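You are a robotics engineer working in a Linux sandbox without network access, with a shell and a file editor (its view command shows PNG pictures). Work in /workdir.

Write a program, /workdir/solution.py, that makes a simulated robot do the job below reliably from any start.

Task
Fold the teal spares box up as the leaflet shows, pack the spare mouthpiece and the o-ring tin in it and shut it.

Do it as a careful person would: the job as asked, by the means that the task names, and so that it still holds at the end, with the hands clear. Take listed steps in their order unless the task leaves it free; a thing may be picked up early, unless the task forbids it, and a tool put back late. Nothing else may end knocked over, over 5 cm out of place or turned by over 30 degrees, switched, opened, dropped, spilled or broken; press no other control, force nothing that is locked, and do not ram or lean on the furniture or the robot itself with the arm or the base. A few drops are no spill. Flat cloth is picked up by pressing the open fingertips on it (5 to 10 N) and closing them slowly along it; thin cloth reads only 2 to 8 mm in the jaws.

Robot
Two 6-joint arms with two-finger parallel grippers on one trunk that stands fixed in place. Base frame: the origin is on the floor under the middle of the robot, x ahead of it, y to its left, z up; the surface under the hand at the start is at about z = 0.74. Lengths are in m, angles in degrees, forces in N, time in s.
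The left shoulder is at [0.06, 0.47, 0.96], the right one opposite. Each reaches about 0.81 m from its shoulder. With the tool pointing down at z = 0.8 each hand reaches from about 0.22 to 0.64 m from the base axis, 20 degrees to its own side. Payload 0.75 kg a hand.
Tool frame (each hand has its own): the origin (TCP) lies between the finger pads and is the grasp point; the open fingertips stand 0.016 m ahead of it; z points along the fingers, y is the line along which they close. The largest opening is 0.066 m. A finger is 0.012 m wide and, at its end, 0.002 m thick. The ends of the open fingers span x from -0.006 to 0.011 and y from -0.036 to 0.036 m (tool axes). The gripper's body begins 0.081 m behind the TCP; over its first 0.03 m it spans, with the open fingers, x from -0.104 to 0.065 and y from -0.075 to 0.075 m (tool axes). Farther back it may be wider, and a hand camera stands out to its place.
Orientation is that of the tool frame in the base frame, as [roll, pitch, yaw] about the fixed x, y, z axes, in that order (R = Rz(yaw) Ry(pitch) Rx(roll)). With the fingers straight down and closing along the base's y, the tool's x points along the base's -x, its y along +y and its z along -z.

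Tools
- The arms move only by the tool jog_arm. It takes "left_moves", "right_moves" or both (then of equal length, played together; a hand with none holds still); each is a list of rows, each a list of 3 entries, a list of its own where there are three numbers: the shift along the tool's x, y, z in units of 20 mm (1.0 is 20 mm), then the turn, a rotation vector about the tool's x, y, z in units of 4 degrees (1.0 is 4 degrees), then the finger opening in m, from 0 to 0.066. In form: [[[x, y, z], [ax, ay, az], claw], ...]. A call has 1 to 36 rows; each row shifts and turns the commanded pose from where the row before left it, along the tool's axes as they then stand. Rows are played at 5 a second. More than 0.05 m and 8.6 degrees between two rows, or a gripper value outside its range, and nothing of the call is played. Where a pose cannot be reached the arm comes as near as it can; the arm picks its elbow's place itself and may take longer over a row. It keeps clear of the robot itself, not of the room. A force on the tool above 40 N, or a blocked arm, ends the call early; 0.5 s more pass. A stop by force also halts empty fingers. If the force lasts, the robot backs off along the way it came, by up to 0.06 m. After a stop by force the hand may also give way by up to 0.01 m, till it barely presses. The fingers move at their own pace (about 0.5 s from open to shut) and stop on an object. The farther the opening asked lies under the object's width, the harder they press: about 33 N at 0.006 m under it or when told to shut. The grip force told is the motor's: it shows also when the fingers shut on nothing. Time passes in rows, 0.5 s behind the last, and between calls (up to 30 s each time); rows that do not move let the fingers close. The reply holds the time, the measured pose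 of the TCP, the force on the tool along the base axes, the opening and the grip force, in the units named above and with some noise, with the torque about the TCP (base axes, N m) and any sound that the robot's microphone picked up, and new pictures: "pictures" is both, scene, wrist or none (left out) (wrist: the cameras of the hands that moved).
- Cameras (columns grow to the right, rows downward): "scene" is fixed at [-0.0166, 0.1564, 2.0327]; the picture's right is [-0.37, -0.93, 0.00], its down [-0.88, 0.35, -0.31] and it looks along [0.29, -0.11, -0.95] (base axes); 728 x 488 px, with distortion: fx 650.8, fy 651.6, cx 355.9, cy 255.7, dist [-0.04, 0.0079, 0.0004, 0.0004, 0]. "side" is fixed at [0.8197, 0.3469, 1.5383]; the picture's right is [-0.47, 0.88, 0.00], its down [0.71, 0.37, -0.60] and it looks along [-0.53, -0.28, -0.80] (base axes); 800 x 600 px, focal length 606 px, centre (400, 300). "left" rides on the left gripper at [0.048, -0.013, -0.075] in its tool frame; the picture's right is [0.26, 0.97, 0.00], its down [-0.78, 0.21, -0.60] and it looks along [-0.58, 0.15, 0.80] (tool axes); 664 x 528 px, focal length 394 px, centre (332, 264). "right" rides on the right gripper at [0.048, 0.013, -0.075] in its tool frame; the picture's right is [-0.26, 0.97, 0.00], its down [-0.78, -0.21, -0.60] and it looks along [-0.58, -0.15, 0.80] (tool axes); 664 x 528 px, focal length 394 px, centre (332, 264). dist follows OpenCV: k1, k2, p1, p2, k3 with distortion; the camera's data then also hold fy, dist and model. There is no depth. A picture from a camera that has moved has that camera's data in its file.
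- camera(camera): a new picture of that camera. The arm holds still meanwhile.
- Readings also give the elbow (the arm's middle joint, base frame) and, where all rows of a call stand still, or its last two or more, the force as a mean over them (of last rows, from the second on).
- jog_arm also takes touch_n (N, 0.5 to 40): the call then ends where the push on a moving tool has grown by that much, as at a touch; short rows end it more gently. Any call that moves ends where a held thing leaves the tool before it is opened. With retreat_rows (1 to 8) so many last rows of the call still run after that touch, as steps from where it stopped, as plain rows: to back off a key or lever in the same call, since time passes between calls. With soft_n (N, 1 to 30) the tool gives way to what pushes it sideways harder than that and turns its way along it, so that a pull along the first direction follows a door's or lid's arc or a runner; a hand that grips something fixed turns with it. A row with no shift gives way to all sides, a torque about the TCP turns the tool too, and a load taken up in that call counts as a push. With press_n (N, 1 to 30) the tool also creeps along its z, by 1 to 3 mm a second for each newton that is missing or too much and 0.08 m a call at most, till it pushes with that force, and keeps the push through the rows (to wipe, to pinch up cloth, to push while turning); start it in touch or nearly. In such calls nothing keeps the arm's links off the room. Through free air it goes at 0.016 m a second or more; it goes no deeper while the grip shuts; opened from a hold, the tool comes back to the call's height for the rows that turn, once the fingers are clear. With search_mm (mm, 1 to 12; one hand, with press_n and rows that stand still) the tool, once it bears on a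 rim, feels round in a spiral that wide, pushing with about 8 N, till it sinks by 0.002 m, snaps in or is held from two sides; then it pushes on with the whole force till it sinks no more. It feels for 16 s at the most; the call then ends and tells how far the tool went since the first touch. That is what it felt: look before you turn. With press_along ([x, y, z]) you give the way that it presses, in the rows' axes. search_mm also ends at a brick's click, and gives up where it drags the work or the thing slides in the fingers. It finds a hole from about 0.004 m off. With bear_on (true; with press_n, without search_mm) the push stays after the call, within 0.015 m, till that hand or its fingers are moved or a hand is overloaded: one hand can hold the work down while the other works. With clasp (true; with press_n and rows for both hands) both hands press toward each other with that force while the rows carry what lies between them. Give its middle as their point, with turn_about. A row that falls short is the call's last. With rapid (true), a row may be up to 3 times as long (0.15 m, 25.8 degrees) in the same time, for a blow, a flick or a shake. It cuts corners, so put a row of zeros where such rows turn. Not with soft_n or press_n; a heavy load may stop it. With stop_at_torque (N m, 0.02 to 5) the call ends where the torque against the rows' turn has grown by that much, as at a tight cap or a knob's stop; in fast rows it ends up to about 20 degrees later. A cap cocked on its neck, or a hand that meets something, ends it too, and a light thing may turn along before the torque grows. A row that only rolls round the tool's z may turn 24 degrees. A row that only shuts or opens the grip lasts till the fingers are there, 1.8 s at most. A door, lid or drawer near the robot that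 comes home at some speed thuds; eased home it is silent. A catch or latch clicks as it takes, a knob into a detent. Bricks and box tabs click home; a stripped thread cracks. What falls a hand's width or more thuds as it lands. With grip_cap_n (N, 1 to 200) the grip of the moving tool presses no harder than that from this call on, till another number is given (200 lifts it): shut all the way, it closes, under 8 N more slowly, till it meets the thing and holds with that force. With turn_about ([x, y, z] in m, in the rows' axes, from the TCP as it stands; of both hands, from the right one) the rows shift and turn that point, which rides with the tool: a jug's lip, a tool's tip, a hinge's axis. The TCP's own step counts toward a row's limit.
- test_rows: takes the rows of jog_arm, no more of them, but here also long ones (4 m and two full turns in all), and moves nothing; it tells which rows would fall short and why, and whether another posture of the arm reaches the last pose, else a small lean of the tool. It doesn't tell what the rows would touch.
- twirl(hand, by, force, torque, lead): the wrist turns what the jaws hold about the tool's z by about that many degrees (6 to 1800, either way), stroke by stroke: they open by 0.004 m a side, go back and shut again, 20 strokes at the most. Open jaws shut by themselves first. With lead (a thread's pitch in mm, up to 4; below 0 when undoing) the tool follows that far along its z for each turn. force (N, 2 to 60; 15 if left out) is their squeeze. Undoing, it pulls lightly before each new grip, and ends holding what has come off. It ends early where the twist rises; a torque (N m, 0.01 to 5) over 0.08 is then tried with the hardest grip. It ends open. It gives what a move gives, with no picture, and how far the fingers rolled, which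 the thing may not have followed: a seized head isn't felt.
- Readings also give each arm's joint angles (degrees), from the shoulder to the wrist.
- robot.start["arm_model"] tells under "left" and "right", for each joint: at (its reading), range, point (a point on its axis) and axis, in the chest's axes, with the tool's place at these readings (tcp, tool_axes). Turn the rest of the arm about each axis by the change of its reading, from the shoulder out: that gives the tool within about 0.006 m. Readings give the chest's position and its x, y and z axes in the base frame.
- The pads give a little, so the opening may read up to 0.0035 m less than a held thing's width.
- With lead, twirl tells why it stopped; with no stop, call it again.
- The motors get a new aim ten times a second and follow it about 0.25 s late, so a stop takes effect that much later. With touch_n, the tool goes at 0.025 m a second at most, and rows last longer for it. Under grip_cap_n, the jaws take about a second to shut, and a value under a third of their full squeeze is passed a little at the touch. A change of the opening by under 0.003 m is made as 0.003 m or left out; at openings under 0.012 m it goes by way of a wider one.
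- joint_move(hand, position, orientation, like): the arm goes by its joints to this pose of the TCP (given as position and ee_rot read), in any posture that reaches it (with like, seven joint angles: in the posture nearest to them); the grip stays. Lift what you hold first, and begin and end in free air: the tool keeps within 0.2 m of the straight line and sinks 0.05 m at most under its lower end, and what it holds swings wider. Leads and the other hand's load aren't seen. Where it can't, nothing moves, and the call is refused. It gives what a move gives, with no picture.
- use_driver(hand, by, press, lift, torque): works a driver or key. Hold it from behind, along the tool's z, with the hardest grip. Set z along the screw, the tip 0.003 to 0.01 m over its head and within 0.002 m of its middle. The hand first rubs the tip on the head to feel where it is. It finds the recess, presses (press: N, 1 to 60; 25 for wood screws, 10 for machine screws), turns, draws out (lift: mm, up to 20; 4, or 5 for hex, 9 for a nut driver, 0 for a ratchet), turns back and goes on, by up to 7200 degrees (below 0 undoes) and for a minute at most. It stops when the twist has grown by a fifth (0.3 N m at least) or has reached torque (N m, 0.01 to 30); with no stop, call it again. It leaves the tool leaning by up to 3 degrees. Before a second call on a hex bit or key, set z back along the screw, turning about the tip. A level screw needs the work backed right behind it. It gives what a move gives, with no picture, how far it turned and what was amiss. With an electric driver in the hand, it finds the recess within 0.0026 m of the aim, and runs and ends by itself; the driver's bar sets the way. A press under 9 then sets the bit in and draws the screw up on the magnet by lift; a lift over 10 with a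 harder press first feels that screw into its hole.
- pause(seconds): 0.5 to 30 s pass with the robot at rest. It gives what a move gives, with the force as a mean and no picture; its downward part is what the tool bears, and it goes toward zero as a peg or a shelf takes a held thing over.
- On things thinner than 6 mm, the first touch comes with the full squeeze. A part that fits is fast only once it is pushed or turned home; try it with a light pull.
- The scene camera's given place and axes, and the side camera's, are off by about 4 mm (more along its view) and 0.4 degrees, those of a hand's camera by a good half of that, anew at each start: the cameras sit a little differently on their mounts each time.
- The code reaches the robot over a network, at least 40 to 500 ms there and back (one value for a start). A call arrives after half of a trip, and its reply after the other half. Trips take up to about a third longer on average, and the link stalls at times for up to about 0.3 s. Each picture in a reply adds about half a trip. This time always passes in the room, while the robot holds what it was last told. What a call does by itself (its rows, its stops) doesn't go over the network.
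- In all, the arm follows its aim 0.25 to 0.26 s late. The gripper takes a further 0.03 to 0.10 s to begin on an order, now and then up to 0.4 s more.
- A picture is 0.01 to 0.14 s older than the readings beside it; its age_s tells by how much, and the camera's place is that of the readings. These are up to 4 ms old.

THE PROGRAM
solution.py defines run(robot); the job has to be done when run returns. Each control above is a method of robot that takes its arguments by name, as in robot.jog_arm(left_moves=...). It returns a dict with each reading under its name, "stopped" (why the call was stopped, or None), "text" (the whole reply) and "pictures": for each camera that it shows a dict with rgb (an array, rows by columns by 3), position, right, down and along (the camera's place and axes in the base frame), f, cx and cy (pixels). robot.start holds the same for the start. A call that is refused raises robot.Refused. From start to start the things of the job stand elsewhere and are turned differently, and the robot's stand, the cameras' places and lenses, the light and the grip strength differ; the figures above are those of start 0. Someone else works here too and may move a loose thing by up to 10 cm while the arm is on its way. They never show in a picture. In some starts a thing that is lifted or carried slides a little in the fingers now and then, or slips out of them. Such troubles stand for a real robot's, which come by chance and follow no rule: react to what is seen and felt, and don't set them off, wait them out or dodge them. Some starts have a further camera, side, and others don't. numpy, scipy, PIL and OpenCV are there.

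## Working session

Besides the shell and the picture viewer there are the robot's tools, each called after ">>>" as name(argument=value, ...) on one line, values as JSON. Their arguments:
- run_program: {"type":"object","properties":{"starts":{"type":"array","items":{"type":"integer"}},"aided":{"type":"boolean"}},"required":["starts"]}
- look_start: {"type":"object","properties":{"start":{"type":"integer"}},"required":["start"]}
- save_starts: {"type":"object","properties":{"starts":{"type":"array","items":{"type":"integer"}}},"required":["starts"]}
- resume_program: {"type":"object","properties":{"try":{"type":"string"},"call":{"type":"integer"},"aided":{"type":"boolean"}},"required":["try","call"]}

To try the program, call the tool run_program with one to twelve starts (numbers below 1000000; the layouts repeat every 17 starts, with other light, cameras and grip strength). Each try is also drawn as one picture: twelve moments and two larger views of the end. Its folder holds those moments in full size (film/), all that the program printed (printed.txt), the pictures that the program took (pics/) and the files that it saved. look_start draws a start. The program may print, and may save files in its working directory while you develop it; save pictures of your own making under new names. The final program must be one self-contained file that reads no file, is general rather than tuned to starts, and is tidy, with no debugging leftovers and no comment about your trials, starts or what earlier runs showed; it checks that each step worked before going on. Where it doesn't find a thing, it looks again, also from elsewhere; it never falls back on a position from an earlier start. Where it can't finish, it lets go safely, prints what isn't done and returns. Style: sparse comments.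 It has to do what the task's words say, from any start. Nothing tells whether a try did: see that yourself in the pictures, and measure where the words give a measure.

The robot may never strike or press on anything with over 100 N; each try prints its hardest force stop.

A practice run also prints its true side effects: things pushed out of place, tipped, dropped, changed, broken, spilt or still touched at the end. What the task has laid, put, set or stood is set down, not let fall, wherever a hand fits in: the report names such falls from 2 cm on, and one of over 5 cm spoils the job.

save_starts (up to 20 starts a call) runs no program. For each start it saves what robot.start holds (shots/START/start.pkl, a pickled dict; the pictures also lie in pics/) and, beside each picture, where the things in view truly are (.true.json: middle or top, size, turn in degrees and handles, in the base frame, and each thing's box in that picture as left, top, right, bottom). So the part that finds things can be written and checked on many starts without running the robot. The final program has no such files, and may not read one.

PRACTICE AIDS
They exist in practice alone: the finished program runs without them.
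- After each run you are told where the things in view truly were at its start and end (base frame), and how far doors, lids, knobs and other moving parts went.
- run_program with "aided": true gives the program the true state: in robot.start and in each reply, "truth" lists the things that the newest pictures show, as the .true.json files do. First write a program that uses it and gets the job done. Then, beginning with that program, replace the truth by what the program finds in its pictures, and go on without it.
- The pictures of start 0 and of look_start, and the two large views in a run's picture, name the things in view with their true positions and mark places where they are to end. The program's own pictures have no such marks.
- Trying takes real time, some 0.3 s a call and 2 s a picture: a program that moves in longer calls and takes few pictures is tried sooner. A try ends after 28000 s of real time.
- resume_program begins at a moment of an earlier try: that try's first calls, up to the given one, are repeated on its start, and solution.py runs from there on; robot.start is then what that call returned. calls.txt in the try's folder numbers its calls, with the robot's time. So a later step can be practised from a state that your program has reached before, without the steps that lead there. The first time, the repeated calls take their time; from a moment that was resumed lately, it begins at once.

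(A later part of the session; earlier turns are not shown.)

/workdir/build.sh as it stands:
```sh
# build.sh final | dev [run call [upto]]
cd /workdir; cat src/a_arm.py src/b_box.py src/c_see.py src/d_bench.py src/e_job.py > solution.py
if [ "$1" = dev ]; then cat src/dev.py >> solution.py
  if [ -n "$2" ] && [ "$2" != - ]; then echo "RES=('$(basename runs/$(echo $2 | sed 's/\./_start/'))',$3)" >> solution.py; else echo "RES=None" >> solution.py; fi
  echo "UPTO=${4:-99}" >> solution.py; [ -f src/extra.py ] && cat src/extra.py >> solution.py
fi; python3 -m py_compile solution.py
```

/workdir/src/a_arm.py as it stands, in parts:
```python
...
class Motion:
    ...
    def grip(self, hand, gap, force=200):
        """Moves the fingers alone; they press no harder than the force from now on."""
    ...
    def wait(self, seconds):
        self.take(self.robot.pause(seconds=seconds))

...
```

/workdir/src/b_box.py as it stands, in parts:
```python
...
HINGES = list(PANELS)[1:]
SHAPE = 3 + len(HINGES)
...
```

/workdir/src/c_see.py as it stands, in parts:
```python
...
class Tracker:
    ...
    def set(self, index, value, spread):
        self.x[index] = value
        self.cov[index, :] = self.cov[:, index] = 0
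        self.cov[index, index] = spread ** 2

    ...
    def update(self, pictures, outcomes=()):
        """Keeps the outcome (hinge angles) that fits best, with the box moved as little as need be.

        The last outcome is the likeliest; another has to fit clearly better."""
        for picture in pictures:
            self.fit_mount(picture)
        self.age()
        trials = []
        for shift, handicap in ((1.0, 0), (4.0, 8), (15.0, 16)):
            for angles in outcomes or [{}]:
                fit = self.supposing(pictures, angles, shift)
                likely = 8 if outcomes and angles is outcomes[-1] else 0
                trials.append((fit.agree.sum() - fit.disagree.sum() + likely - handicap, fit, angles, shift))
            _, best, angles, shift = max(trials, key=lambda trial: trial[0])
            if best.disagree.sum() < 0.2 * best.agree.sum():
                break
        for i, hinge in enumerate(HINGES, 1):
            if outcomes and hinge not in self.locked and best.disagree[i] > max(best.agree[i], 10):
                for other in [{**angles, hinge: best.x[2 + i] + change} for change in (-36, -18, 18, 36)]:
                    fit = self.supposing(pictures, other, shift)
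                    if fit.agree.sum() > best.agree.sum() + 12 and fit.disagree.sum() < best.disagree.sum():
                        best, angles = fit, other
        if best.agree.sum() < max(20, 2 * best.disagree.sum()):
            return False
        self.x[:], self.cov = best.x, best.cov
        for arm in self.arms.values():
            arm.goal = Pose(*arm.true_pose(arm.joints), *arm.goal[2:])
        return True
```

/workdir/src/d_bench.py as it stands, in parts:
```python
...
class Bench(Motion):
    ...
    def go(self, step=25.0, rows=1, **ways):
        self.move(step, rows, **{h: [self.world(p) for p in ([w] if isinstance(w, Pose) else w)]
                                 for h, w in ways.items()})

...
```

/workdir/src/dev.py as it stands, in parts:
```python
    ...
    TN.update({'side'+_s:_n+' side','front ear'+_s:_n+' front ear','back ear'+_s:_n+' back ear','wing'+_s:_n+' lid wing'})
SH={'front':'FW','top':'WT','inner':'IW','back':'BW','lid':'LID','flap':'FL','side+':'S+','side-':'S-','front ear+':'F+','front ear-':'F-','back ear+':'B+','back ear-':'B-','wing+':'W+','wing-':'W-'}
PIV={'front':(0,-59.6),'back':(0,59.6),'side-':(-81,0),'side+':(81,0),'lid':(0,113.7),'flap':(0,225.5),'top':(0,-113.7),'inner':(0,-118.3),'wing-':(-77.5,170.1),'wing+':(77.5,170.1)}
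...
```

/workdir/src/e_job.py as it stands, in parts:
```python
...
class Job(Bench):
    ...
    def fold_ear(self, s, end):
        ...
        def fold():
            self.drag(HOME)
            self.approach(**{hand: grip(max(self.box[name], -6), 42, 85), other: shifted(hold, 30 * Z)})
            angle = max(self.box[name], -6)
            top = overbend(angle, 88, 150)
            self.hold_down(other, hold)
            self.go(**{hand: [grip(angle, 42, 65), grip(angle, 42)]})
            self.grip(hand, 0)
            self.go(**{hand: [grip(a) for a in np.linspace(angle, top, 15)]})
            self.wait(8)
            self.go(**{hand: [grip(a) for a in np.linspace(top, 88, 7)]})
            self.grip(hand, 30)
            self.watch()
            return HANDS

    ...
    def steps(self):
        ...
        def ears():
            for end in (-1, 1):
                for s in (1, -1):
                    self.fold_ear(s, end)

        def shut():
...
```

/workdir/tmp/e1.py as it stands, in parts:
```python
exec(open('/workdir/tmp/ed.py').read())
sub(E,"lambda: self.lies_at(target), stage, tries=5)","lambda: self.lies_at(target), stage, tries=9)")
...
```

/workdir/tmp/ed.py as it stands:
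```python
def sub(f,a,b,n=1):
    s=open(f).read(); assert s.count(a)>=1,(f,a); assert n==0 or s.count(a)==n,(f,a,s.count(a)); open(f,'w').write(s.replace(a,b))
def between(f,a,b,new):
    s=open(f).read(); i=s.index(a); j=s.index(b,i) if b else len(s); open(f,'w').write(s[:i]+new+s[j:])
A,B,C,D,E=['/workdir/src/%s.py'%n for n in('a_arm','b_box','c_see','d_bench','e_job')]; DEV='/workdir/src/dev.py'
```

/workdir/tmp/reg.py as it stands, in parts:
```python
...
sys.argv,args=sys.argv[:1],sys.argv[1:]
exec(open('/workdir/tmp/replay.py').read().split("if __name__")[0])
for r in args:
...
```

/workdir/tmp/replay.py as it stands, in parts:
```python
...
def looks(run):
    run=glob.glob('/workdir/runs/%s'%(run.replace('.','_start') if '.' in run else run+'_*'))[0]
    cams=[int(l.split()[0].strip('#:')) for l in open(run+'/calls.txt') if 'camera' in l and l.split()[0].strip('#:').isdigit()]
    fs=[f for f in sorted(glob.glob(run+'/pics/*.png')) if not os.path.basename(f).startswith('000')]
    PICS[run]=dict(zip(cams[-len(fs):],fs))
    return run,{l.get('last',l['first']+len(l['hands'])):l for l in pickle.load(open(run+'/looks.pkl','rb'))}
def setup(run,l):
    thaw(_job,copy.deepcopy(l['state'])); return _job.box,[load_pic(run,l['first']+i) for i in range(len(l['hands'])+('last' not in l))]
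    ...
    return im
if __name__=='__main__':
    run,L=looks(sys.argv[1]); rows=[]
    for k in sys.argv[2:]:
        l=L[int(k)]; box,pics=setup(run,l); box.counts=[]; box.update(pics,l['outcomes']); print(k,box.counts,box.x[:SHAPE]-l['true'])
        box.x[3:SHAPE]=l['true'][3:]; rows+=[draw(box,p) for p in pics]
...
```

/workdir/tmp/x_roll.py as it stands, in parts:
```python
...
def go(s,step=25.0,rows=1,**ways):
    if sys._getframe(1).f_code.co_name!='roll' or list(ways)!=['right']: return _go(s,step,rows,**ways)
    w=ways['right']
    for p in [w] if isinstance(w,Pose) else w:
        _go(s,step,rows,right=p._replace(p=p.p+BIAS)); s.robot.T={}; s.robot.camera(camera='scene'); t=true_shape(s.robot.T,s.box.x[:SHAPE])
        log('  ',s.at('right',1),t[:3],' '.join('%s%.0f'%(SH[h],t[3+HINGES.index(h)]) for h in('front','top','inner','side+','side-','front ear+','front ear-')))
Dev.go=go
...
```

```bash
cd /workdir && cat > tmp/x_wide.py <<'E'
# corrupts one hinge of the stored state and sees whether a look repairs it
import sys,time
sys.argv,args=sys.argv[:1],sys.argv[1:]
exec(open('/workdir/tmp/replay.py').read().split("if __name__")[0])
for r in args:
    run,L=looks(r); out=[]
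    ks=[k for k,l in L.items() if len(l['hands'])==3 and l['outcomes'] and min(l['true'][3+HINGES.index('side'+s)] for s in '+-')>80 and l['true'][3]<10]
    for k in ks[::2]:
        l=L[k]
        for h in ('front ear+','front ear-','back ear+','back ear-'):
            if h in l['outcomes'][-1]: continue
            box,pics=setup(run,l); i=3+HINGES.index(h); t=l['true'][i]
            box.set(i,86 if t<40 else -5,1.0); box.counts=[]; t0=time.process_time()
            ok=box.update(pics,l['outcomes']); e=box.x[:SHAPE]-l['true']
            out.append('%d %s%.0f:%s%+.0f/%.0f(%.0fs)'%(k,SH[h],t,'' if ok else 'F',e[i],np.delete(abs(e),i)[3:].max(),time.process_time()-t0))
    print(r,' '.join(out),flush=True)
E
(python3 tmp/x_wide.py 080.60 080.63 > tmp/w0a.txt &  python3 tmp/x_wide.py 080.67 080.70 > tmp/w0b.txt; wait); cat tmp/w0a.txt tmp/w0b.txt
python3 - <<'E'
exec(open('/workdir/tmp/ed.py').read())
sub(C,"""                for other in [{**angles, hinge: best.x[2 + i] + change} for change in (-36, -18, 18, 36)]:
""","""                for other in [{**angles, hinge: angle} for angle in range(-10, 120, 18)]:
""")
sub(E,"""            self.go(**{hand: [grip(a) for a in np.linspace(angle, top, 15)]})
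            self.wait(8)
            self.go(**{hand: [grip(a) for a in np.linspace(top, 88, 7)]})
""","""            # Lifted a little, the ear clears the edge of the flat wall beside it.
            self.go(rows=3, **{hand: grip(angle, w=41)})
            self.go(**{hand: [grip(a, w=np.interp(a, [20, 45], [41, 37])) for a in np.linspace(angle, top, 15)]})
            self.wait(8)
            self.go(**{hand: [grip(a) for a in np.linspace(top, 88, 7)]})
""")
sub(E,"""            for end in (-1, 1):
                for s in (1, -1):
                    self.fold_ear(s, end)
""","""            # The second round takes up an ear that later pictures show to be open after all.
            for s, end in 2 * [(1, -1), (-1, -1), (1, 1), (-1, 1)]:
                self.fold_ear(s, end)
""")
E
echo; (python3 tmp/x_wide.py 080.60 080.63 > tmp/w1a.txt &  python3 tmp/x_wide.py 080.67 080.70 > tmp/w1b.txt; wait); cat tmp/w1a.txt tmp/w1b.txt
```

```text
080.60 146 F+-10:+96/1(30s) 146 B+-10:+95/1(17s) 176 F--13:+99/1(20s) 176 B+-10:+95/1(25s) 176 B--13:+99/1(19s) 211 F+88:-58/2(17s) 211 F-88:-93/2(15s) 211 B--13:+99/2(15s)
080.63 146 F+-6:+92/1(24s) 146 B+-6:+92/2(27s) 176 F--11:+97/1(18s) 176 B+-6:+92/1(22s) 176 B--11:+97/1(25s) 211 F+89:-58/2(23s) 211 F-88:-66/2(27s) 211 B--11:+97/2(19s)
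080.67 173 F+-9:+95/2(25s) 173 B+-9:+95/2(29s) 203 F--9:+95/1(28s) 203 B+-9:+95/1(29s) 203 B--9:+95/1(19s) 238 F+88:-56/2(18s) 238 F-88:-66/2(9s) 238 B--9:+95/2(22s)
080.70 174 F+-9:+95/2(12s) 174 B+-9:+95/1(16s) 200 F+-9:+95/1(15s) 200 F--10:+96/1(15s) 200 B+-9:+95/1(15s) 200 B--10:+96/1(17s) 235 F+88:-59/1(23s) 235 B+-9:+95/1(19s) 235 B--10:+96/1(23s) 270 F+88:-60/2(19s) 270 F-88:-93/2(17s) 270 B+87:-58/2(13s)
Still running in the background as job /tmp/bash_jobs.1000/584ade9ec066 (pid 13541).
```

```bash
cd /workdir; cat tmp/w1a.txt tmp/w1b.txt; diff -r src old/src_081; cmp solution.py old/solution_081.py && echo solution-unchanged
```

```text
080.60 146 F+-10:-0/1(39s) 146 B+-10:-1/1(34s) 176 F--13:-0/1(28s) 176 B+-10:-1/1(44s) 176 B--13:-0/1(42s) 211 F+88:+0/2(27s) 211 F-88:+0/2(30s) 211 B--13:-0/2(34s)
080.63 146 F+-6:-1/2(39s) 146 B+-6:-1/2(42s) 176 F--11:-0/1(28s) 176 B+-6:-1/1(37s) 176 B--11:-1/1(38s) 211 F+89:-0/2(39s) 211 F-88:+0/2(36s) 211 B--11:-0/2(25s)
080.67 173 F+-9:+0/1(28s) 173 B+-9:-0/1(43s) 203 F--9:-0/1(39s) 203 B+-9:-1/1(51s) 203 B--9:-1/1(43s) 238 F+88:-0/2(23s) 238 F-88:-66/2(19s) 238 B--9:-0/2(42s)
080.70 174 F+-9:-0/1(20s) 174 B+-9:-0/1(25s) 200 F+-9:-0/1(34s) 200 F--10:-0/1(33s) 200 B+-9:-0/1(29s) 200 B--10:+96/1(32s) 235 F+88:+0/1(39s) 235 B+-9:-0/1(26s) 235 B--10:+96/1(26s) 270 F+88:+0/2(33s) 270 F-88:-0/2(30s) 270 B+87:-58/2(19s)
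diff -r src/c_see.py old/src_081/c_see.py
348c348
<                 for other in [{**angles, hinge: angle} for angle in range(-10, 120, 18)]:
---
>                 for other in [{**angles, hinge: best.x[2 + i] + change} for change in (-36, -18, 18, 36)]:
diff -r src/e_job.py old/src_081/e_job.py
190,192c190
<             # Lifted a little, the ear clears the edge of the flat wall beside it.
<             self.go(rows=3, **{hand: grip(angle, w=41)})
<             self.go(**{hand: [grip(a, w=np.interp(a, [20, 45], [41, 37])) for a in np.linspace(angle, top, 15)]})
---
>             self.go(**{hand: [grip(a) for a in np.linspace(angle, top, 15)]})
522,524c520,522
<             # The second round takes up an ear that later pictures show to be open after all.
<             for s, end in 2 * [(1, -1), (-1, -1), (1, 1), (-1, 1)]:
<                 self.fold_ear(s, end)
---
>             for end in (-1, 1):
>                 for s in (1, -1):
>                     self.fold_ear(s, end)
solution-unchanged
```

```bash
cd /workdir && cat > tmp/x_reg2.py <<'E'
# refits every look that has outcomes; prints those whose hinge error is large or that needed the wide search
import sys,time
sys.argv,args=sys.argv[:1],sys.argv[1:]
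exec(open('/workdir/tmp/replay.py').read().split("if __name__")[0])
for r in args:
    run,L=looks(r); out=[]; n=0
    for k,l in L.items():
        if not l['outcomes']: continue
        try: box,pics=setup(run,l)
        except KeyError: continue
        box.counts=[]; ok=box.update(pics,l['outcomes']); e=(box.x[:SHAPE]-l['true'])[3:]; n+=1
        if not ok or abs(e).max()>9 or len(box.counts)>3*len(l['outcomes']): out.append('%d%s n%d %s%+.0f'%(k,'' if ok else 'F',len(box.counts),SH[HINGES[abs(e).argmax()]],e[abs(e).argmax()]))
    print(r,n,' | '.join(out),flush=True)
E
OMP_NUM_THREADS=1 OPENBLAS_NUM_THREADS=1 nohup nice python3 tmp/x_reg2.py 080.60 080.61 080.62 080.63 080.64 080.65 080.66 080.67 080.68 080.69 080.70 080.71 > tmp/reg2.txt 2>&1 &
cd /workdir; sh build.sh dev
```

```text
(no output)
```

>>> run_program(starts=[75,84,85,86,87,88,89,90,91,92,93,94], aided=true)

```text
start 75: the program ran to its end; ended at 1002 s after 500 calls; force stops 0; side effects: none; picture: runs/084_start75/film.png
truly, at the start (base frame, m): teal spares box middle [0.384, 0.059, 0.741], turned -34.0 degrees; spare mouthpiece middle [0.39, 0.362, 0.749], turned -5.0 degrees; teal spares box inside top [0.385, 0.06, 0.742], turned -34.0 degrees; o-ring tin middle [0.389, -0.169, 0.748], turned -80.0 degrees; teal spares box inner wall middle [0.304, -0.062, 0.741], turned to -0.0 degrees (shut 90.0, open 0.0); teal spares box wall top middle [0.32, -0.038, 0.741], turned to -0.0 degrees (shut 90.0, open 0.0); teal spares box front wall middle [0.336, -0.014, 0.741], turned to -0.0 degrees (shut 90.0, open 0.0); teal spares box left lid wing middle [0.398, 0.257, 0.741], turned to 0.0 degrees (shut 90.0, open 0.0); teal spares box left front ear middle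 [0.246, 0.046, 0.741], turned to -0.0 degrees (shut 90.0, open 0.0); teal spares box right front ear middle [0.426, -0.073, 0.741], turned to -0.0 degrees (shut 90.0, open 0.0); teal spares box left back ear middle [0.342, 0.19, 0.741], turned to 0.0 degrees (shut 90.0, open 0.0); teal spares box lid middle [0.478, 0.2, 0.741], turned to -0.0 degrees (shut 90.0, open 0.0); teal spares box lid flap middle [0.521, 0.266, 0.741], turned to -0.0 degrees (shut 90.0, open 0.0); teal spares box left side middle [0.294, 0.118, 0.741], turned to -0.0 degrees (shut 90.0, open 0.0); teal spares box back wall middle [0.432, 0.131, 0.741], turned to -0.0 degrees (shut 90.0, open 0.0); teal spares box right side middle [0.474, -0.001, 0.741], turned to -0.0 degrees (shut 90.0, open 0.0)
truly, at the end (base frame, m): teal spares box middle [0.348, -0.01, 0.741], turned -2.0 degrees; spare mouthpiece middle [0.321, -0.007, 0.751], turned 89.0 degrees; teal spares box inside top [0.348, -0.008, 0.742], turned -2.0 degrees; o-ring tin middle [0.383, -0.01, 0.75], turned -81.0 degrees; teal spares box wall top middle [0.347, -0.067, 0.795], turned to 91.0 degrees (shut 90.0, open 0.0); teal spares box front wall middle [0.346, -0.069, 0.768], turned to 89.5 degrees (shut 90.0, open 0.0); teal spares box lid flap middle [0.347, -0.061, 0.771], turned to 87.3 degrees (shut 90.0, open 0.0); teal spares box inner wall middle [0.347, -0.064, 0.768], turned to 88.3 degrees (shut 90.0, open 0.0); teal spares box right front ear middle [0.398, -0.069, 0.768], turned to 89.6 degrees (shut 90.0, open 0.0); teal spares box left front ear middle [0.295, -0.065, 0.768], turned to 89.6 degrees (shut 90.0, open 0.0); teal spares box lid middle [0.348, -0.004, 0.795], turned to 92.6 degrees (shut 90.0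, open 0.0); teal spares box right lid wing middle [0.426, -0.009, 0.775], turned to 90.0 degrees (shut 90.0, open 0.0); teal spares box right side middle [0.429, -0.012, 0.768], turned to 89.6 degrees (shut 90.0, open 0.0); teal spares box left lid wing middle [0.271, -0.005, 0.775], turned to 90.0 degrees (shut 90.0, open 0.0); teal spares box left side middle [0.267, -0.007, 0.768], turned to 89.5 degrees (shut 90.0, open 0.0); teal spares box back wall middle [0.35, 0.051, 0.768], turned to 87.8 degrees (shut 90.0, open 0.0)
truly, parts that move: teal spares box inner wall turns from 90 (shut) to 0 (open) degrees: -0 at the start, -0 to 106.2 on the way, 88.3 at the end; teal spares box wall top turns from 90 (shut) to 0 (open) degrees: -0 at the start, -0.7 to 101.8 on the way, 91 at the end; teal spares box front wall turns from 90 (shut) to 0 (open) degrees: -0 at the start, -3.3 to 90.5 on the way, 89.5 at the end; teal spares box left lid wing turns from 90 (shut) to 0 (open) degrees: 0 at the start, 0 to 151.9 on the way, 90 at the end; teal spares box left front ear turns from 90 (shut) to 0 (open) degrees: -0 at the start, -26.6 to 151 on the way, 89.6 at the end; teal spares box right front ear turns from 90 (shut) to 0 (open) degrees: -0 at the start, -23.4 to 147 on the way, 89.6 at the end; teal spares box left back ear turns from 90 (shut) to 0 (open) degrees: 0 at the start, -26.5 to 149.7 on the way, 89.5 at the end; teal spares box lid turns from 90 (shut) to 0 (open) degrees: -0 at the start, -0.4 to 92.7 on the way, 92.6 at the end
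The box is folded, packed and shut.
retries: ['slide the blank into reach x2', 'slide the blank into reach x3', 'latch the front wall x2'] calls 500 pics 130 real 2673s cpu 99s 15:32:56

start 84: the program ran to its end; ended at 1008 s after 475 calls; force stops 0; side effects: none; picture: runs/084_start84/film.png
truly, at the start (base frame, m): teal spares box middle [0.336, -0.025, 0.741], turned -3.0 degrees; spare mouthpiece middle [0.355, 0.3, 0.749], turned 17.0 degrees; teal spares box inside top [0.336, -0.024, 0.742], turned -3.0 degrees; o-ring tin middle [0.282, -0.252, 0.748], turned -129.0 degrees; teal spares box right front ear middle [0.439, -0.117, 0.741], turned to -0.0 degrees (shut 90.0, open 0.0); teal spares box wall top middle [0.33, -0.141, 0.741], turned to -0.0 degrees (shut 90.0, open 0.0); teal spares box inner wall middle [0.328, -0.17, 0.741], turned to -0.0 degrees (shut 90.0, open 0.0); teal spares box front wall middle [0.332, -0.111, 0.741], turned to -0.0 degrees (shut 90.0, open 0.0); teal spares box right side middle [0.444, -0.03, 0.741], turned to -0.0 degrees (shut 90.0, open 0.0); teal spares box left front ear middle [0.224, -0.106, 0.741], turned to -0.0 degrees (shut 90.0, open 0.0); teal spares box left side middle [0.228, -0.019, 0.741], turned to -0.0 degrees (shut 90.0, open 0.0); teal spares box right back ear middle [0.448, 0.055, 0.741], turned to 0.0 degrees (shut 90.0, open 0.0); teal spares box back wall middle [0.341, 0.062, 0.741], turned to -0.0 degrees (shut 90.0, open 0.0); teal spares box left lid wing middle [0.248, 0.153, 0.741], turned to 0.0 degrees (shut 90.0, open 0.0); teal spares box left back ear middle [0.233, 0.067, 0.741], turned to 0.0 degrees (shut 90.0, open 0.0); teal spares box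 lid middle [0.345, 0.145, 0.741], turned to -0.0 degrees (shut 90.0, open 0.0)
truly, at the end (base frame, m): teal spares box middle [0.353, -0.012, 0.741], turned -2.0 degrees; spare mouthpiece middle [0.326, -0.007, 0.751], turned 90.0 degrees; teal spares box inside top [0.353, -0.011, 0.742], turned -2.0 degrees; o-ring tin middle [0.39, -0.013, 0.75], turned -130.0 degrees; teal spares box wall top middle [0.351, -0.07, 0.795], turned to 92.6 degrees (shut 90.0, open 0.0); teal spares box front wall middle [0.351, -0.072, 0.768], turned to 89.5 degrees (shut 90.0, open 0.0); teal spares box inner wall middle [0.351, -0.067, 0.768], turned to 86.7 degrees (shut 90.0, open 0.0); teal spares box lid flap middle [0.351, -0.063, 0.77], turned to 86.8 degrees (shut 90.0, open 0.0); teal spares box right front ear middle [0.403, -0.071, 0.768], turned to 89.6 degrees (shut 90.0, open 0.0); teal spares box left front ear middle [0.299, -0.068, 0.768], turned to 89.6 degrees (shut 90.0, open 0.0); teal spares box lid middle [0.353, -0.007, 0.794], turned to 93.0 degrees (shut 90.0, open 0.0); teal spares box right lid wing middle [0.431, -0.012, 0.774], turned to 89.5 degrees (shut 90.0, open 0.0); teal spares box left lid wing middle [0.276, -0.007, 0.774], turned to 89.8 degrees (shut 90.0, open 0.0); teal spares box right side middle [0.434, -0.015, 0.768], turned to 89.5 degrees (shut 90.0, open 0.0); teal spares box left side middle [0.272, -0.01, 0.768], turned to 89.7 degrees (shut 90.0, open 0.0); teal spares box back wall middle [0.355, 0.048, 0.768], turned to 87.8 degrees (shut 90.0, open 0.0)
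truly, parts that move: teal spares box right front ear turns from 90 (shut) to 0 (open) degrees: -0 at the start, -19.9 to 147.6 on the way, 89.6 at the end; teal spares box wall top turns from 90 (shut) to 0 (open) degrees: -0 at the start, -0.9 to 101.5 on the way, 92.6 at the end; teal spares box inner wall turns from 90 (shut) to 0 (open) degrees: -0 at the start, -0 to 100.1 on the way, 86.7 at the end; teal spares box front wall turns from 90 (shut) to 0 (open) degrees: -0 at the start, -1 to 90.5 on the way, 89.5 at the end; teal spares box right side turns from 90 (shut) to 0 (open) degrees: -0 at the start, -0 to 146.4 on the way, 89.5 at the end; teal spares box left front ear turns from 90 (shut) to 0 (open) degrees: -0 at the start, -26.4 to 150.2 on the way, 89.6 at the end; teal spares box left side turns from 90 (shut) to 0 (open) degrees: -0 at the start, -0 to 148.5 on the way, 89.7 at the end; teal spares box right back ear turns from 90 (shut) to 0 (open) degrees: 0 at the start, -19.9 to 149.9 on the way, 89.5 at the end
The box is folded, packed and shut.
retries: ['slide the blank into reach x2', 'latch the front wall x2'] calls 475 pics 122 real 2537s cpu 69s 15:33:49

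start 85: the program ran to its end; ended at 1023 s after 511 calls; force stops 0; side effects: none; picture: runs/084_start85/film.png
truly, at the start (base frame, m): teal spares box middle [0.359, -0.03, 0.741], turned -12.0 degrees; spare mouthpiece middle [0.379, 0.291, 0.749], turned 10.0 degrees; teal spares box inside top [0.359, -0.029, 0.742], turned -12.0 degrees; o-ring tin middle [0.393, -0.251, 0.748], turned -88.0 degrees; teal spares box left lid wing middle [0.301, 0.159, 0.741], turned to 0.0 degrees (shut 90.0, open 0.0); teal spares box lid middle [0.395, 0.135, 0.741], turned to -0.0 degrees (shut 90.0, open 0.0); teal spares box left back ear middle [0.272, 0.077, 0.741], turned to 0.0 degrees (shut 90.0, open 0.0); teal spares box back wall middle [0.378, 0.054, 0.741], turned to -0.0 degrees (shut 90.0, open 0.0); teal spares box lid flap middle [0.412, 0.212, 0.741], turned to -0.0 degrees (shut 90.0, open 0.0); teal spares box inner wall middle [0.328, -0.172, 0.741], turned to -0.0 degrees (shut 90.0, open 0.0); teal spares box wall top middle [0.335, -0.144, 0.741], turned to -0.0 degrees (shut 90.0, open 0.0); teal spares box right lid wing middle [0.491, 0.118, 0.741], turned to 0.0 degrees (shut 90.0, open 0.0); teal spares box left side middle [0.254, -0.007, 0.741], turned to -0.0 degrees (shut 90.0, open 0.0); teal spares box front wall middle [0.341, -0.115, 0.741], turned to -0.0 degrees (shut 90.0, open 0.0); teal spares box right back ear middle [0.483, 0.031, 0.741], turned to 0.0 degrees (shut 90.0, open 0.0); teal spares box left front ear middle [0.236, -0.092, 0.741], turned to -0.0 degrees (shut 90.0, open 0.0)
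truly, at the end (base frame, m): teal spares box middle [0.35, -0.009, 0.741], turned -1.0 degrees; spare mouthpiece middle [0.321, -0.003, 0.751], turned 91.0 degrees; teal spares box inside top [0.35, -0.008, 0.742], turned -1.0 degrees; o-ring tin middle [0.384, -0.007, 0.75], turned -90.0 degrees; teal spares box wall top middle [0.349, -0.067, 0.795], turned to 91.4 degrees (shut 90.0, open 0.0); teal spares box front wall middle [0.349, -0.069, 0.768], turned to 89.5 degrees (shut 90.0, open 0.0); teal spares box inner wall middle [0.349, -0.064, 0.768], turned to 87.9 degrees (shut 90.0, open 0.0); teal spares box lid flap middle [0.349, -0.06, 0.77], turned to 86.5 degrees (shut 90.0, open 0.0); teal spares box right front ear middle [0.401, -0.068, 0.768], turned to 89.6 degrees (shut 90.0, open 0.0); teal spares box left front ear middle [0.297, -0.065, 0.768], turned to 89.6 degrees (shut 90.0, open 0.0); teal spares box lid middle [0.351, -0.004, 0.794], turned to 93.4 degrees (shut 90.0, open 0.0); teal spares box right lid wing middle [0.428, -0.008, 0.774], turned to 89.9 degrees (shut 90.0, open 0.0); teal spares box left lid wing middle [0.273, -0.005, 0.774], turned to 89.3 degrees (shut 90.0, open 0.0); teal spares box right side middle [0.432, -0.011, 0.768], turned to 89.5 degrees (shut 90.0, open 0.0); teal spares box left side middle [0.269, -0.007, 0.768], turned to 89.8 degrees (shut 90.0, open 0.0); teal spares box back wall middle [0.352, 0.051, 0.768], turned to 87.8 degrees (shut 90.0, open 0.0)
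truly, parts that move: teal spares box left lid wing turns from 90 (shut) to 0 (open) degrees: 0 at the start, 0 to 151.6 on the way, 89.3 at the end; teal spares box lid turns from 90 (shut) to 0 (open) degrees: -0 at the start, -0.5 to 93.4 on the way, 93.4 at the end; teal spares box left back ear turns from 90 (shut) to 0 (open) degrees: 0 at the start, -29 to 149.9 on the way, 89.5 at the end; teal spares box back wall turns from 90 (shut) to 0 (open) degrees: -0 at the start, -4 to 90.5 on the way, 87.8 at the end; teal spares box lid flap turns from 90 (shut) to 0 (open) degrees: -0 at the start, -14.3 to 127.7 on the way, 86.5 at the end; teal spares box inner wall turns from 90 (shut) to 0 (open) degrees: -0 at the start, -0 to 105.9 on the way, 87.9 at the end; teal spares box wall top turns from 90 (shut) to 0 (open) degrees: -0 at the start, -0.7 to 100.7 on the way, 91.4 at the end; teal spares box right lid wing turns from 90 (shut) to 0 (open) degrees: 0 at the start, 0 to 152.6 on the way, 89.9 at the end
The box is folded, packed and shut.
retries: ['slide the blank into reach x2', 'slide the blank into reach x2', 'latch the front wall x2'] calls 511 pics 133 real 2728s cpu 96s 15:32:55

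start 86: the program ran to its end; ended at 1012 s after 484 calls; force stops 0; side effects: none; picture: runs/084_start86/film.png
truly, at the start (base frame, m): teal spares box middle [0.298, 0.014, 0.741], turned 23.0 degrees; spare mouthpiece middle [0.315, 0.303, 0.749], turned 6.0 degrees; teal spares box inside top [0.297, 0.015, 0.742], turned 23.0 degrees; o-ring tin middle [0.345, -0.228, 0.748], turned -112.0 degrees; teal spares box right lid wing middle [0.319, 0.212, 0.741], turned to 0.0 degrees (shut 90.0, open 0.0); teal spares box right back ear middle [0.362, 0.136, 0.741], turned to 0.0 degrees (shut 90.0, open 0.0); teal spares box lid middle [0.23, 0.17, 0.741], turned to -0.0 degrees (shut 90.0, open 0.0); teal spares box right side middle [0.397, 0.057, 0.741], turned to -0.0 degrees (shut 90.0, open 0.0); teal spares box lid flap middle [0.199, 0.242, 0.741], turned to -0.0 degrees (shut 90.0, open 0.0); teal spares box back wall middle [0.263, 0.094, 0.741], turned to -0.0 degrees (shut 90.0, open 0.0); teal spares box front wall middle [0.332, -0.065, 0.741], turned to -0.0 degrees (shut 90.0, open 0.0); teal spares box left front ear middle [0.233, -0.108, 0.741], turned to -0.0 degrees (shut 90.0, open 0.0); teal spares box wall top middle [0.344, -0.092, 0.741], turned to -0.0 degrees (shut 90.0, open 0.0); spares box leaflet middle [0.655, 0.115, 0.873], turned -85.0 degrees; teal spares box left side middle [0.198, -0.029, 0.741], turned to -0.0 degrees (shut 90.0, open 0.0); teal spares box inner wall middle [0.355, -0.119, 0.741], turned to -0.0 degrees (shut 90.0, open 0.0)
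truly, at the end (base frame, m): teal spares box middle [0.351, -0.002, 0.741], turned -1.0 degrees; spare mouthpiece middle [0.322, 0.001, 0.751], turned 89.0 degrees; teal spares box inside top [0.351, -0.001, 0.742], turned -1.0 degrees; o-ring tin middle [0.385, -0.001, 0.75], turned -114.0 degrees; teal spares box wall top middle [0.349, -0.06, 0.795], turned to 92.1 degrees (shut 90.0, open 0.0); teal spares box front wall middle [0.349, -0.062, 0.768], turned to 89.5 degrees (shut 90.0, open 0.0); teal spares box inner wall middle [0.349, -0.057, 0.768], turned to 87.1 degrees (shut 90.0, open 0.0); teal spares box lid flap middle [0.349, -0.054, 0.77], turned to 86.6 degrees (shut 90.0, open 0.0); teal spares box right front ear middle [0.401, -0.061, 0.768], turned to 89.6 degrees (shut 90.0, open 0.0); teal spares box left front ear middle [0.298, -0.059, 0.768], turned to 89.6 degrees (shut 90.0, open 0.0); teal spares box lid middle [0.351, 0.003, 0.794], turned to 93.3 degrees (shut 90.0, open 0.0); teal spares box right lid wing middle [0.428, -0.002, 0.774], turned to 89.9 degrees (shut 90.0, open 0.0); teal spares box right side middle [0.432, -0.004, 0.768], turned to 90.1 degrees (shut 90.0, open 0.0); teal spares box left side middle [0.27, 0.0, 0.768], turned to 90.2 degrees (shut 90.0, open 0.0); teal spares box back wall middle [0.352, 0.058, 0.768], turned to 87.8 degrees (shut 90.0, open 0.0); teal spares box left back ear middle [0.3, 0.056, 0.768], turned to 89.5 degrees (shut 90.0, open 0.0)
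truly, parts that move: teal spares box right lid wing turns from 90 (shut) to 0 (open) degrees: 0 at the start, 0 to 151.8 on the way, 89.9 at the end; teal spares box right back ear turns from 90 (shut) to 0 (open) degrees: 0 at the start, -20 to 149.4 on the way, 89.5 at the end; teal spares box lid turns from 90 (shut) to 0 (open) degrees: -0 at the start, -0.4 to 93.3 on the way, 93.3 at the end; teal spares box right side turns from 90 (shut) to 0 (open) degrees: -0 at the start, -0 to 146.4 on the way, 90.1 at the end; teal spares box lid flap turns from 90 (shut) to 0 (open) degrees: -0 at the start, -15.4 to 123.6 on the way, 86.6 at the end; teal spares box back wall turns from 90 (shut) to 0 (open) degrees: -0 at the start, -3 to 90.4 on the way, 87.8 at the end; teal spares box front wall turns from 90 (shut) to 0 (open) degrees: -0 at the start, -4.3 to 90.5 on the way, 89.5 at the end; teal spares box left front ear turns from 90 (shut) to 0 (open) degrees: -0 at the start, -27.7 to 150.3 on the way, 89.6 at the end
The box is folded, packed and shut.
retries: ['latch the front wall x2'] calls 484 pics 123 real 2543s cpu 98s 15:33:49

start 87: the program ran to its end; ended at 972 s after 463 calls; force stops 0; side effects: none; picture: runs/084_start87/film.png
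truly, at the start (base frame, m): teal spares box middle [0.277, 0.1, 0.741], turned -23.0 degrees; spare mouthpiece middle [0.32, 0.405, 0.749], turned 0.0 degrees; teal spares box inside top [0.277, 0.101, 0.742], turned -23.0 degrees; o-ring tin middle [0.325, -0.131, 0.748], turned -89.0 degrees; teal spares box lid flap middle [0.373, 0.329, 0.741], turned to -0.0 degrees (shut 90.0, open 0.0); teal spares box lid middle [0.342, 0.257, 0.741], turned to -0.0 degrees (shut 90.0, open 0.0); teal spares box left lid wing middle [0.254, 0.297, 0.741], turned to 0.0 degrees (shut 90.0, open 0.0); teal spares box front wall middle [0.243, 0.02, 0.741], turned to -0.0 degrees (shut 90.0, open 0.0); teal spares box wall top middle [0.232, -0.007, 0.741], turned to -0.0 degrees (shut 90.0, open 0.0); teal spares box right front ear middle [0.343, -0.021, 0.741], turned to -0.0 degrees (shut 90.0, open 0.0); teal spares box inner wall middle [0.221, -0.034, 0.741], turned to -0.0 degrees (shut 90.0, open 0.0); teal spares box back wall middle [0.31, 0.18, 0.741], turned to -0.0 degrees (shut 90.0, open 0.0); teal spares box right lid wing middle [0.434, 0.222, 0.741], turned to 0.0 degrees (shut 90.0, open 0.0); teal spares box right side middle [0.377, 0.058, 0.741], turned to -0.0 degrees (shut 90.0, open 0.0); teal spares box left back ear middle [0.211, 0.221, 0.741], turned to 0.0 degrees (shut 90.0, open 0.0); teal spares box left front ear middle [0.144, 0.062, 0.741], turned to -0.0 degrees (shut 90.0, open 0.0)
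truly, at the end (base frame, m): teal spares box middle [0.356, -0.01, 0.741], turned -3.0 degrees; spare mouthpiece middle [0.33, -0.006, 0.751], turned 88.0 degrees; teal spares box inside top [0.356, -0.009, 0.742], turned -3.0 degrees; o-ring tin middle [0.388, -0.01, 0.75], turned -91.0 degrees; teal spares box wall top middle [0.354, -0.068, 0.795], turned to 90.0 degrees (shut 90.0, open 0.0); teal spares box front wall middle [0.353, -0.07, 0.768], turned to 89.5 degrees (shut 90.0, open 0.0); teal spares box lid flap middle [0.354, -0.061, 0.772], turned to 87.7 degrees (shut 90.0, open 0.0); teal spares box inner wall middle [0.354, -0.065, 0.768], turned to 89.2 degrees (shut 90.0, open 0.0); teal spares box right front ear middle [0.405, -0.07, 0.768], turned to 89.6 degrees (shut 90.0, open 0.0); teal spares box left front ear middle [0.302, -0.065, 0.768], turned to 89.6 degrees (shut 90.0, open 0.0); teal spares box lid middle [0.357, -0.005, 0.795], turned to 92.1 degrees (shut 90.0, open 0.0); teal spares box right lid wing middle [0.434, -0.012, 0.775], turned to 90.3 degrees (shut 90.0, open 0.0); teal spares box left lid wing middle [0.279, -0.004, 0.775], turned to 90.4 degrees (shut 90.0, open 0.0); teal spares box right side middle [0.437, -0.014, 0.768], turned to 89.9 degrees (shut 90.0, open 0.0); teal spares box left side middle [0.276, -0.006, 0.768], turned to 90.0 degrees (shut 90.0, open 0.0); teal spares box back wall middle [0.359, 0.05, 0.768], turned to 87.8 degrees (shut 90.0, open 0.0)
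truly, parts that move: teal spares box lid flap turns from 90 (shut) to 0 (open) degrees: -0 at the start, -13.4 to 125.2 on the way, 87.7 at the end; teal spares box lid turns from 90 (shut) to 0 (open) degrees: -0 at the start, -0.3 to 93 on the way, 92.1 at the end; teal spares box left lid wing turns from 90 (shut) to 0 (open) degrees: 0 at the start, 0 to 152.4 on the way, 90.4 at the end; teal spares box front wall turns from 90 (shut) to 0 (open) degrees: -0 at the start, -2.6 to 90.5 on the way, 89.5 at the end; teal spares box wall top turns from 90 (shut) to 0 (open) degrees: -0 at the start, -0.7 to 101.6 on the way, 90 at the end; teal spares box right front ear turns from 90 (shut) to 0 (open) degrees: -0 at the start, -23.7 to 148.1 on the way, 89.6 at the end; teal spares box inner wall turns from 90 (shut) to 0 (open) degrees: -0 at the start, -0 to 108.3 on the way, 89.2 at the end; teal spares box back wall turns from 90 (shut) to 0 (open) degrees: -0 at the start, -3.5 to 90.4 on the way, 87.8 at the end
The box is folded, packed and shut.
retries: ['latch the front wall x2'] calls 463 pics 118 real 2462s cpu 77s 15:35:02

start 88: the program ran to its end; ended at 1103 s after 528 calls; force stops 0; side effects: none; picture: runs/084_start88/film.png
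truly, at the start (base frame, m): teal spares box middle [0.377, -0.002, 0.741], turned 25.0 degrees; spare mouthpiece middle [0.377, 0.295, 0.749], turned -4.0 degrees; teal spares box inside top [0.377, -0.001, 0.742], turned 25.0 degrees; o-ring tin middle [0.372, -0.233, 0.748], turned -104.0 degrees; teal spares box right lid wing middle [0.393, 0.196, 0.741], turned to 0.0 degrees (shut 90.0, open 0.0); teal spares box right back ear middle [0.439, 0.122, 0.741], turned to 0.0 degrees (shut 90.0, open 0.0); teal spares box left front ear middle [0.317, -0.126, 0.741], turned to -0.0 degrees (shut 90.0, open 0.0); teal spares box lid flap middle [0.272, 0.223, 0.741], turned to -0.0 degrees (shut 90.0, open 0.0); teal spares box lid middle [0.306, 0.152, 0.741], turned to -0.0 degrees (shut 90.0, open 0.0); teal spares box left side middle [0.28, -0.048, 0.741], turned to -0.0 degrees (shut 90.0, open 0.0); teal spares box front wall middle [0.414, -0.081, 0.741], turned to -0.0 degrees (shut 90.0, open 0.0); teal spares box wall top middle [0.427, -0.107, 0.741], turned to -0.0 degrees (shut 90.0, open 0.0); teal spares box inner wall middle [0.439, -0.133, 0.741], turned to -0.0 degrees (shut 90.0, open 0.0); teal spares box back wall middle [0.341, 0.077, 0.741], turned to -0.0 degrees (shut 90.0, open 0.0); teal spares box right side middle [0.475, 0.044, 0.741], turned to -0.0 degrees (shut 90.0, open 0.0); teal spares box left back ear middle [0.243, 0.03, 0.741], turned to 0.0 degrees (shut 90.0, open 0.0)
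truly, at the end (base frame, m): teal spares box middle [0.348, -0.009, 0.741], turned 0.0 degrees; spare mouthpiece middle [0.322, -0.007, 0.751], turned 90.0 degrees; teal spares box inside top [0.348, -0.008, 0.742], turned 0.0 degrees; o-ring tin middle [0.384, -0.007, 0.75], turned -103.0 degrees; teal spares box wall top middle [0.348, -0.067, 0.795], turned to 91.8 degrees (shut 90.0, open 0.0); teal spares box front wall middle [0.348, -0.069, 0.768], turned to 89.5 degrees (shut 90.0, open 0.0); teal spares box inner wall middle [0.348, -0.064, 0.768], turned to 87.5 degrees (shut 90.0, open 0.0); teal spares box lid flap middle [0.348, -0.061, 0.769], turned to 86.0 degrees (shut 90.0, open 0.0); teal spares box right front ear middle [0.4, -0.067, 0.768], turned to 89.6 degrees (shut 90.0, open 0.0); teal spares box left front ear middle [0.296, -0.067, 0.768], turned to 89.6 degrees (shut 90.0, open 0.0); teal spares box lid middle [0.348, -0.004, 0.793], turned to 93.8 degrees (shut 90.0, open 0.0); teal spares box right lid wing middle [0.426, -0.007, 0.773], turned to 89.2 degrees (shut 90.0, open 0.0); teal spares box left lid wing middle [0.27, -0.006, 0.773], turned to 89.9 degrees (shut 90.0, open 0.0); teal spares box right side middle [0.429, -0.01, 0.768], turned to 89.5 degrees (shut 90.0, open 0.0); teal spares box left side middle [0.267, -0.009, 0.768], turned to 89.5 degrees (shut 90.0, open 0.0); teal spares box back wall middle [0.348, 0.051, 0.768], turned to 87.8 degrees (shut 90.0, open 0.0)
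truly, parts that move: teal spares box right lid wing turns from 90 (shut) to 0 (open) degrees: 0 at the start, 0 to 151.4 on the way, 89.2 at the end; teal spares box right back ear turns from 90 (shut) to 0 (open) degrees: 0 at the start, -23.9 to 150.9 on the way, 89.5 at the end; teal spares box left front ear turns from 90 (shut) to 0 (open) degrees: -0 at the start, -26 to 149.6 on the way, 89.6 at the end; teal spares box lid flap turns from 90 (shut) to 0 (open) degrees: -0 at the start, -16 to 112.6 on the way, 86 at the end; teal spares box lid turns from 90 (shut) to 0 (open) degrees: -0 at the start, -0.3 to 93.8 on the way, 93.8 at the end; teal spares box left side turns from 90 (shut) to 0 (open) degrees: -0 at the start, -0 to 148.4 on the way, 89.5 at the end; teal spares box front wall turns from 90 (shut) to 0 (open) degrees: -0 at the start, -2 to 90.5 on the way, 89.5 at the end; teal spares box wall top turns from 90 (shut) to 0 (open) degrees: -0 at the start, -0.7 to 101.5 on the way, 91.8 at the end
The box is folded, packed and shut.
retries: ['fold a side wall x2', 'slide the blank into reach x2', 'latch the front wall x2', 'raise the back wall x2'] calls 528 pics 136 real 2939s cpu 142s 15:32:56

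start 89: the program ran to its end; ended at 986 s after 488 calls; force stops 0; side effects: none; picture: runs/084_start89/film.png
truly, at the start (base frame, m): teal spares box middle [0.404, 0.055, 0.741], turned -15.0 degrees; spare mouthpiece middle [0.45, 0.399, 0.749], turned -6.0 degrees; teal spares box inside top [0.405, 0.056, 0.742], turned -15.0 degrees; o-ring tin middle [0.459, -0.164, 0.748], turned -66.0 degrees; teal spares box left front ear middle [0.278, -0.001, 0.741], turned to -0.0 degrees (shut 90.0, open 0.0); teal spares box wall top middle [0.374, -0.057, 0.741], turned to -0.0 degrees (shut 90.0, open 0.0); teal spares box lid flap middle [0.468, 0.295, 0.741], turned to -0.0 degrees (shut 90.0, open 0.0); teal spares box inner wall middle [0.367, -0.085, 0.741], turned to -0.0 degrees (shut 90.0, open 0.0); teal spares box left lid wing middle [0.355, 0.247, 0.741], turned to 0.0 degrees (shut 90.0, open 0.0); teal spares box front wall middle [0.382, -0.029, 0.741], turned to -0.0 degrees (shut 90.0, open 0.0); teal spares box lid middle [0.448, 0.219, 0.741], turned to -0.0 degrees (shut 90.0, open 0.0); teal spares box left side middle [0.3, 0.083, 0.741], turned to -0.0 degrees (shut 90.0, open 0.0); teal spares box left back ear middle [0.322, 0.166, 0.741], turned to 0.0 degrees (shut 90.0, open 0.0); teal spares box back wall middle [0.427, 0.139, 0.741], turned to -0.0 degrees (shut 90.0, open 0.0); teal spares box right lid wing middle [0.543, 0.197, 0.741], turned to 0.0 degrees (shut 90.0, open 0.0); teal spares box right front ear middle [0.486, -0.056, 0.741], turned to -0.0 degrees (shut 90.0, open 0.0)
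truly, at the end (base frame, m): teal spares box middle [0.351, -0.009, 0.741], turned -1.0 degrees; spare mouthpiece middle [0.322, -0.005, 0.751], turned 90.0 degrees; teal spares box inside top [0.351, -0.007, 0.742], turned -1.0 degrees; o-ring tin middle [0.387, -0.009, 0.75], turned -66.0 degrees; teal spares box wall top middle [0.35, -0.066, 0.795], turned to 89.0 degrees (shut 90.0, open 0.0); teal spares box front wall middle [0.35, -0.068, 0.768], turned to 89.5 degrees (shut 90.0, open 0.0); teal spares box inner wall middle [0.35, -0.063, 0.768], turned to 90.3 degrees (shut 90.0, open 0.0); teal spares box lid flap middle [0.35, -0.06, 0.77], turned to 86.7 degrees (shut 90.0, open 0.0); teal spares box right front ear middle [0.402, -0.067, 0.768], turned to 89.6 degrees (shut 90.0, open 0.0); teal spares box left front ear middle [0.298, -0.065, 0.768], turned to 89.6 degrees (shut 90.0, open 0.0); teal spares box lid middle [0.351, -0.003, 0.794], turned to 93.2 degrees (shut 90.0, open 0.0); teal spares box right lid wing middle [0.429, -0.008, 0.774], turned to 89.6 degrees (shut 90.0, open 0.0); teal spares box left lid wing middle [0.274, -0.004, 0.774], turned to 90.2 degrees (shut 90.0, open 0.0); teal spares box right side middle [0.432, -0.01, 0.768], turned to 89.9 degrees (shut 90.0, open 0.0); teal spares box left side middle [0.27, -0.007, 0.768], turned to 90.0 degrees (shut 90.0, open 0.0); teal spares box back wall middle [0.353, 0.052, 0.768], turned to 87.8 degrees (shut 90.0, open 0.0)
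truly, parts that move: teal spares box left front ear turns from 90 (shut) to 0 (open) degrees: -0 at the start, -27.7 to 150 on the way, 89.6 at the end; teal spares box wall top turns from 90 (shut) to 0 (open) degrees: -0 at the start, -0.7 to 101.1 on the way, 89 at the end; teal spares box lid flap turns from 90 (shut) to 0 (open) degrees: -0 at the start, -13.8 to 112.9 on the way, 86.7 at the end; teal spares box inner wall turns from 90 (shut) to 0 (open) degrees: -0 at the start, -0.4 to 108.7 on the way, 90.3 at the end; teal spares box left lid wing turns from 90 (shut) to 0 (open) degrees: 0 at the start, 0 to 152.7 on the way, 90.2 at the end; teal spares box front wall turns from 90 (shut) to 0 (open) degrees: -0 at the start, -3.1 to 90.5 on the way, 89.5 at the end; teal spares box lid turns from 90 (shut) to 0 (open) degrees: -0 at the start, -0.4 to 93.2 on the way, 93.2 at the end; teal spares box left side turns from 90 (shut) to 0 (open) degrees: -0 at the start, -0 to 149.8 on the way, 90 at the end
The box is folded, packed and shut.
retries: ['slide the blank into reach x3', 'latch the front wall x2'] calls 488 pics 126 real 2526s cpu 97s 15:33:49

start 90: the program ran to its end; ended at 1133 s after 497 calls; force stops 0; side effects: none; picture: runs/084_start90/film.png
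truly, at the start (base frame, m): teal spares box middle [0.323, 0.05, 0.741], turned 28.0 degrees; spare mouthpiece middle [0.398, 0.337, 0.749], turned -25.0 degrees; teal spares box inside top [0.322, 0.051, 0.742], turned 28.0 degrees; o-ring tin middle [0.378, -0.184, 0.748], turned -100.0 degrees; teal spares box right lid wing middle [0.328, 0.248, 0.741], turned to 0.0 degrees (shut 90.0, open 0.0); teal spares box right back ear middle [0.378, 0.176, 0.741], turned to 0.0 degrees (shut 90.0, open 0.0); teal spares box left front ear middle [0.268, -0.077, 0.741], turned to -0.0 degrees (shut 90.0, open 0.0); teal spares box left side middle [0.227, -0.001, 0.741], turned to -0.0 degrees (shut 90.0, open 0.0); teal spares box front wall middle [0.364, -0.027, 0.741], turned to -0.0 degrees (shut 90.0, open 0.0); teal spares box wall top middle [0.377, -0.053, 0.741], turned to -0.0 degrees (shut 90.0, open 0.0); teal spares box lid middle [0.244, 0.2, 0.741], turned to -0.0 degrees (shut 90.0, open 0.0); teal spares box back wall middle [0.282, 0.126, 0.741], turned to -0.0 degrees (shut 90.0, open 0.0); teal spares box inner wall middle [0.391, -0.078, 0.741], turned to -0.0 degrees (shut 90.0, open 0.0); teal spares box right side middle [0.418, 0.1, 0.741], turned to -0.0 degrees (shut 90.0, open 0.0); teal spares box lid flap middle [0.207, 0.269, 0.741], turned to -0.0 degrees (shut 90.0, open 0.0); teal spares box left back ear middle [0.187, 0.075, 0.741], turned to 0.0 degrees (shut 90.0, open 0.0)
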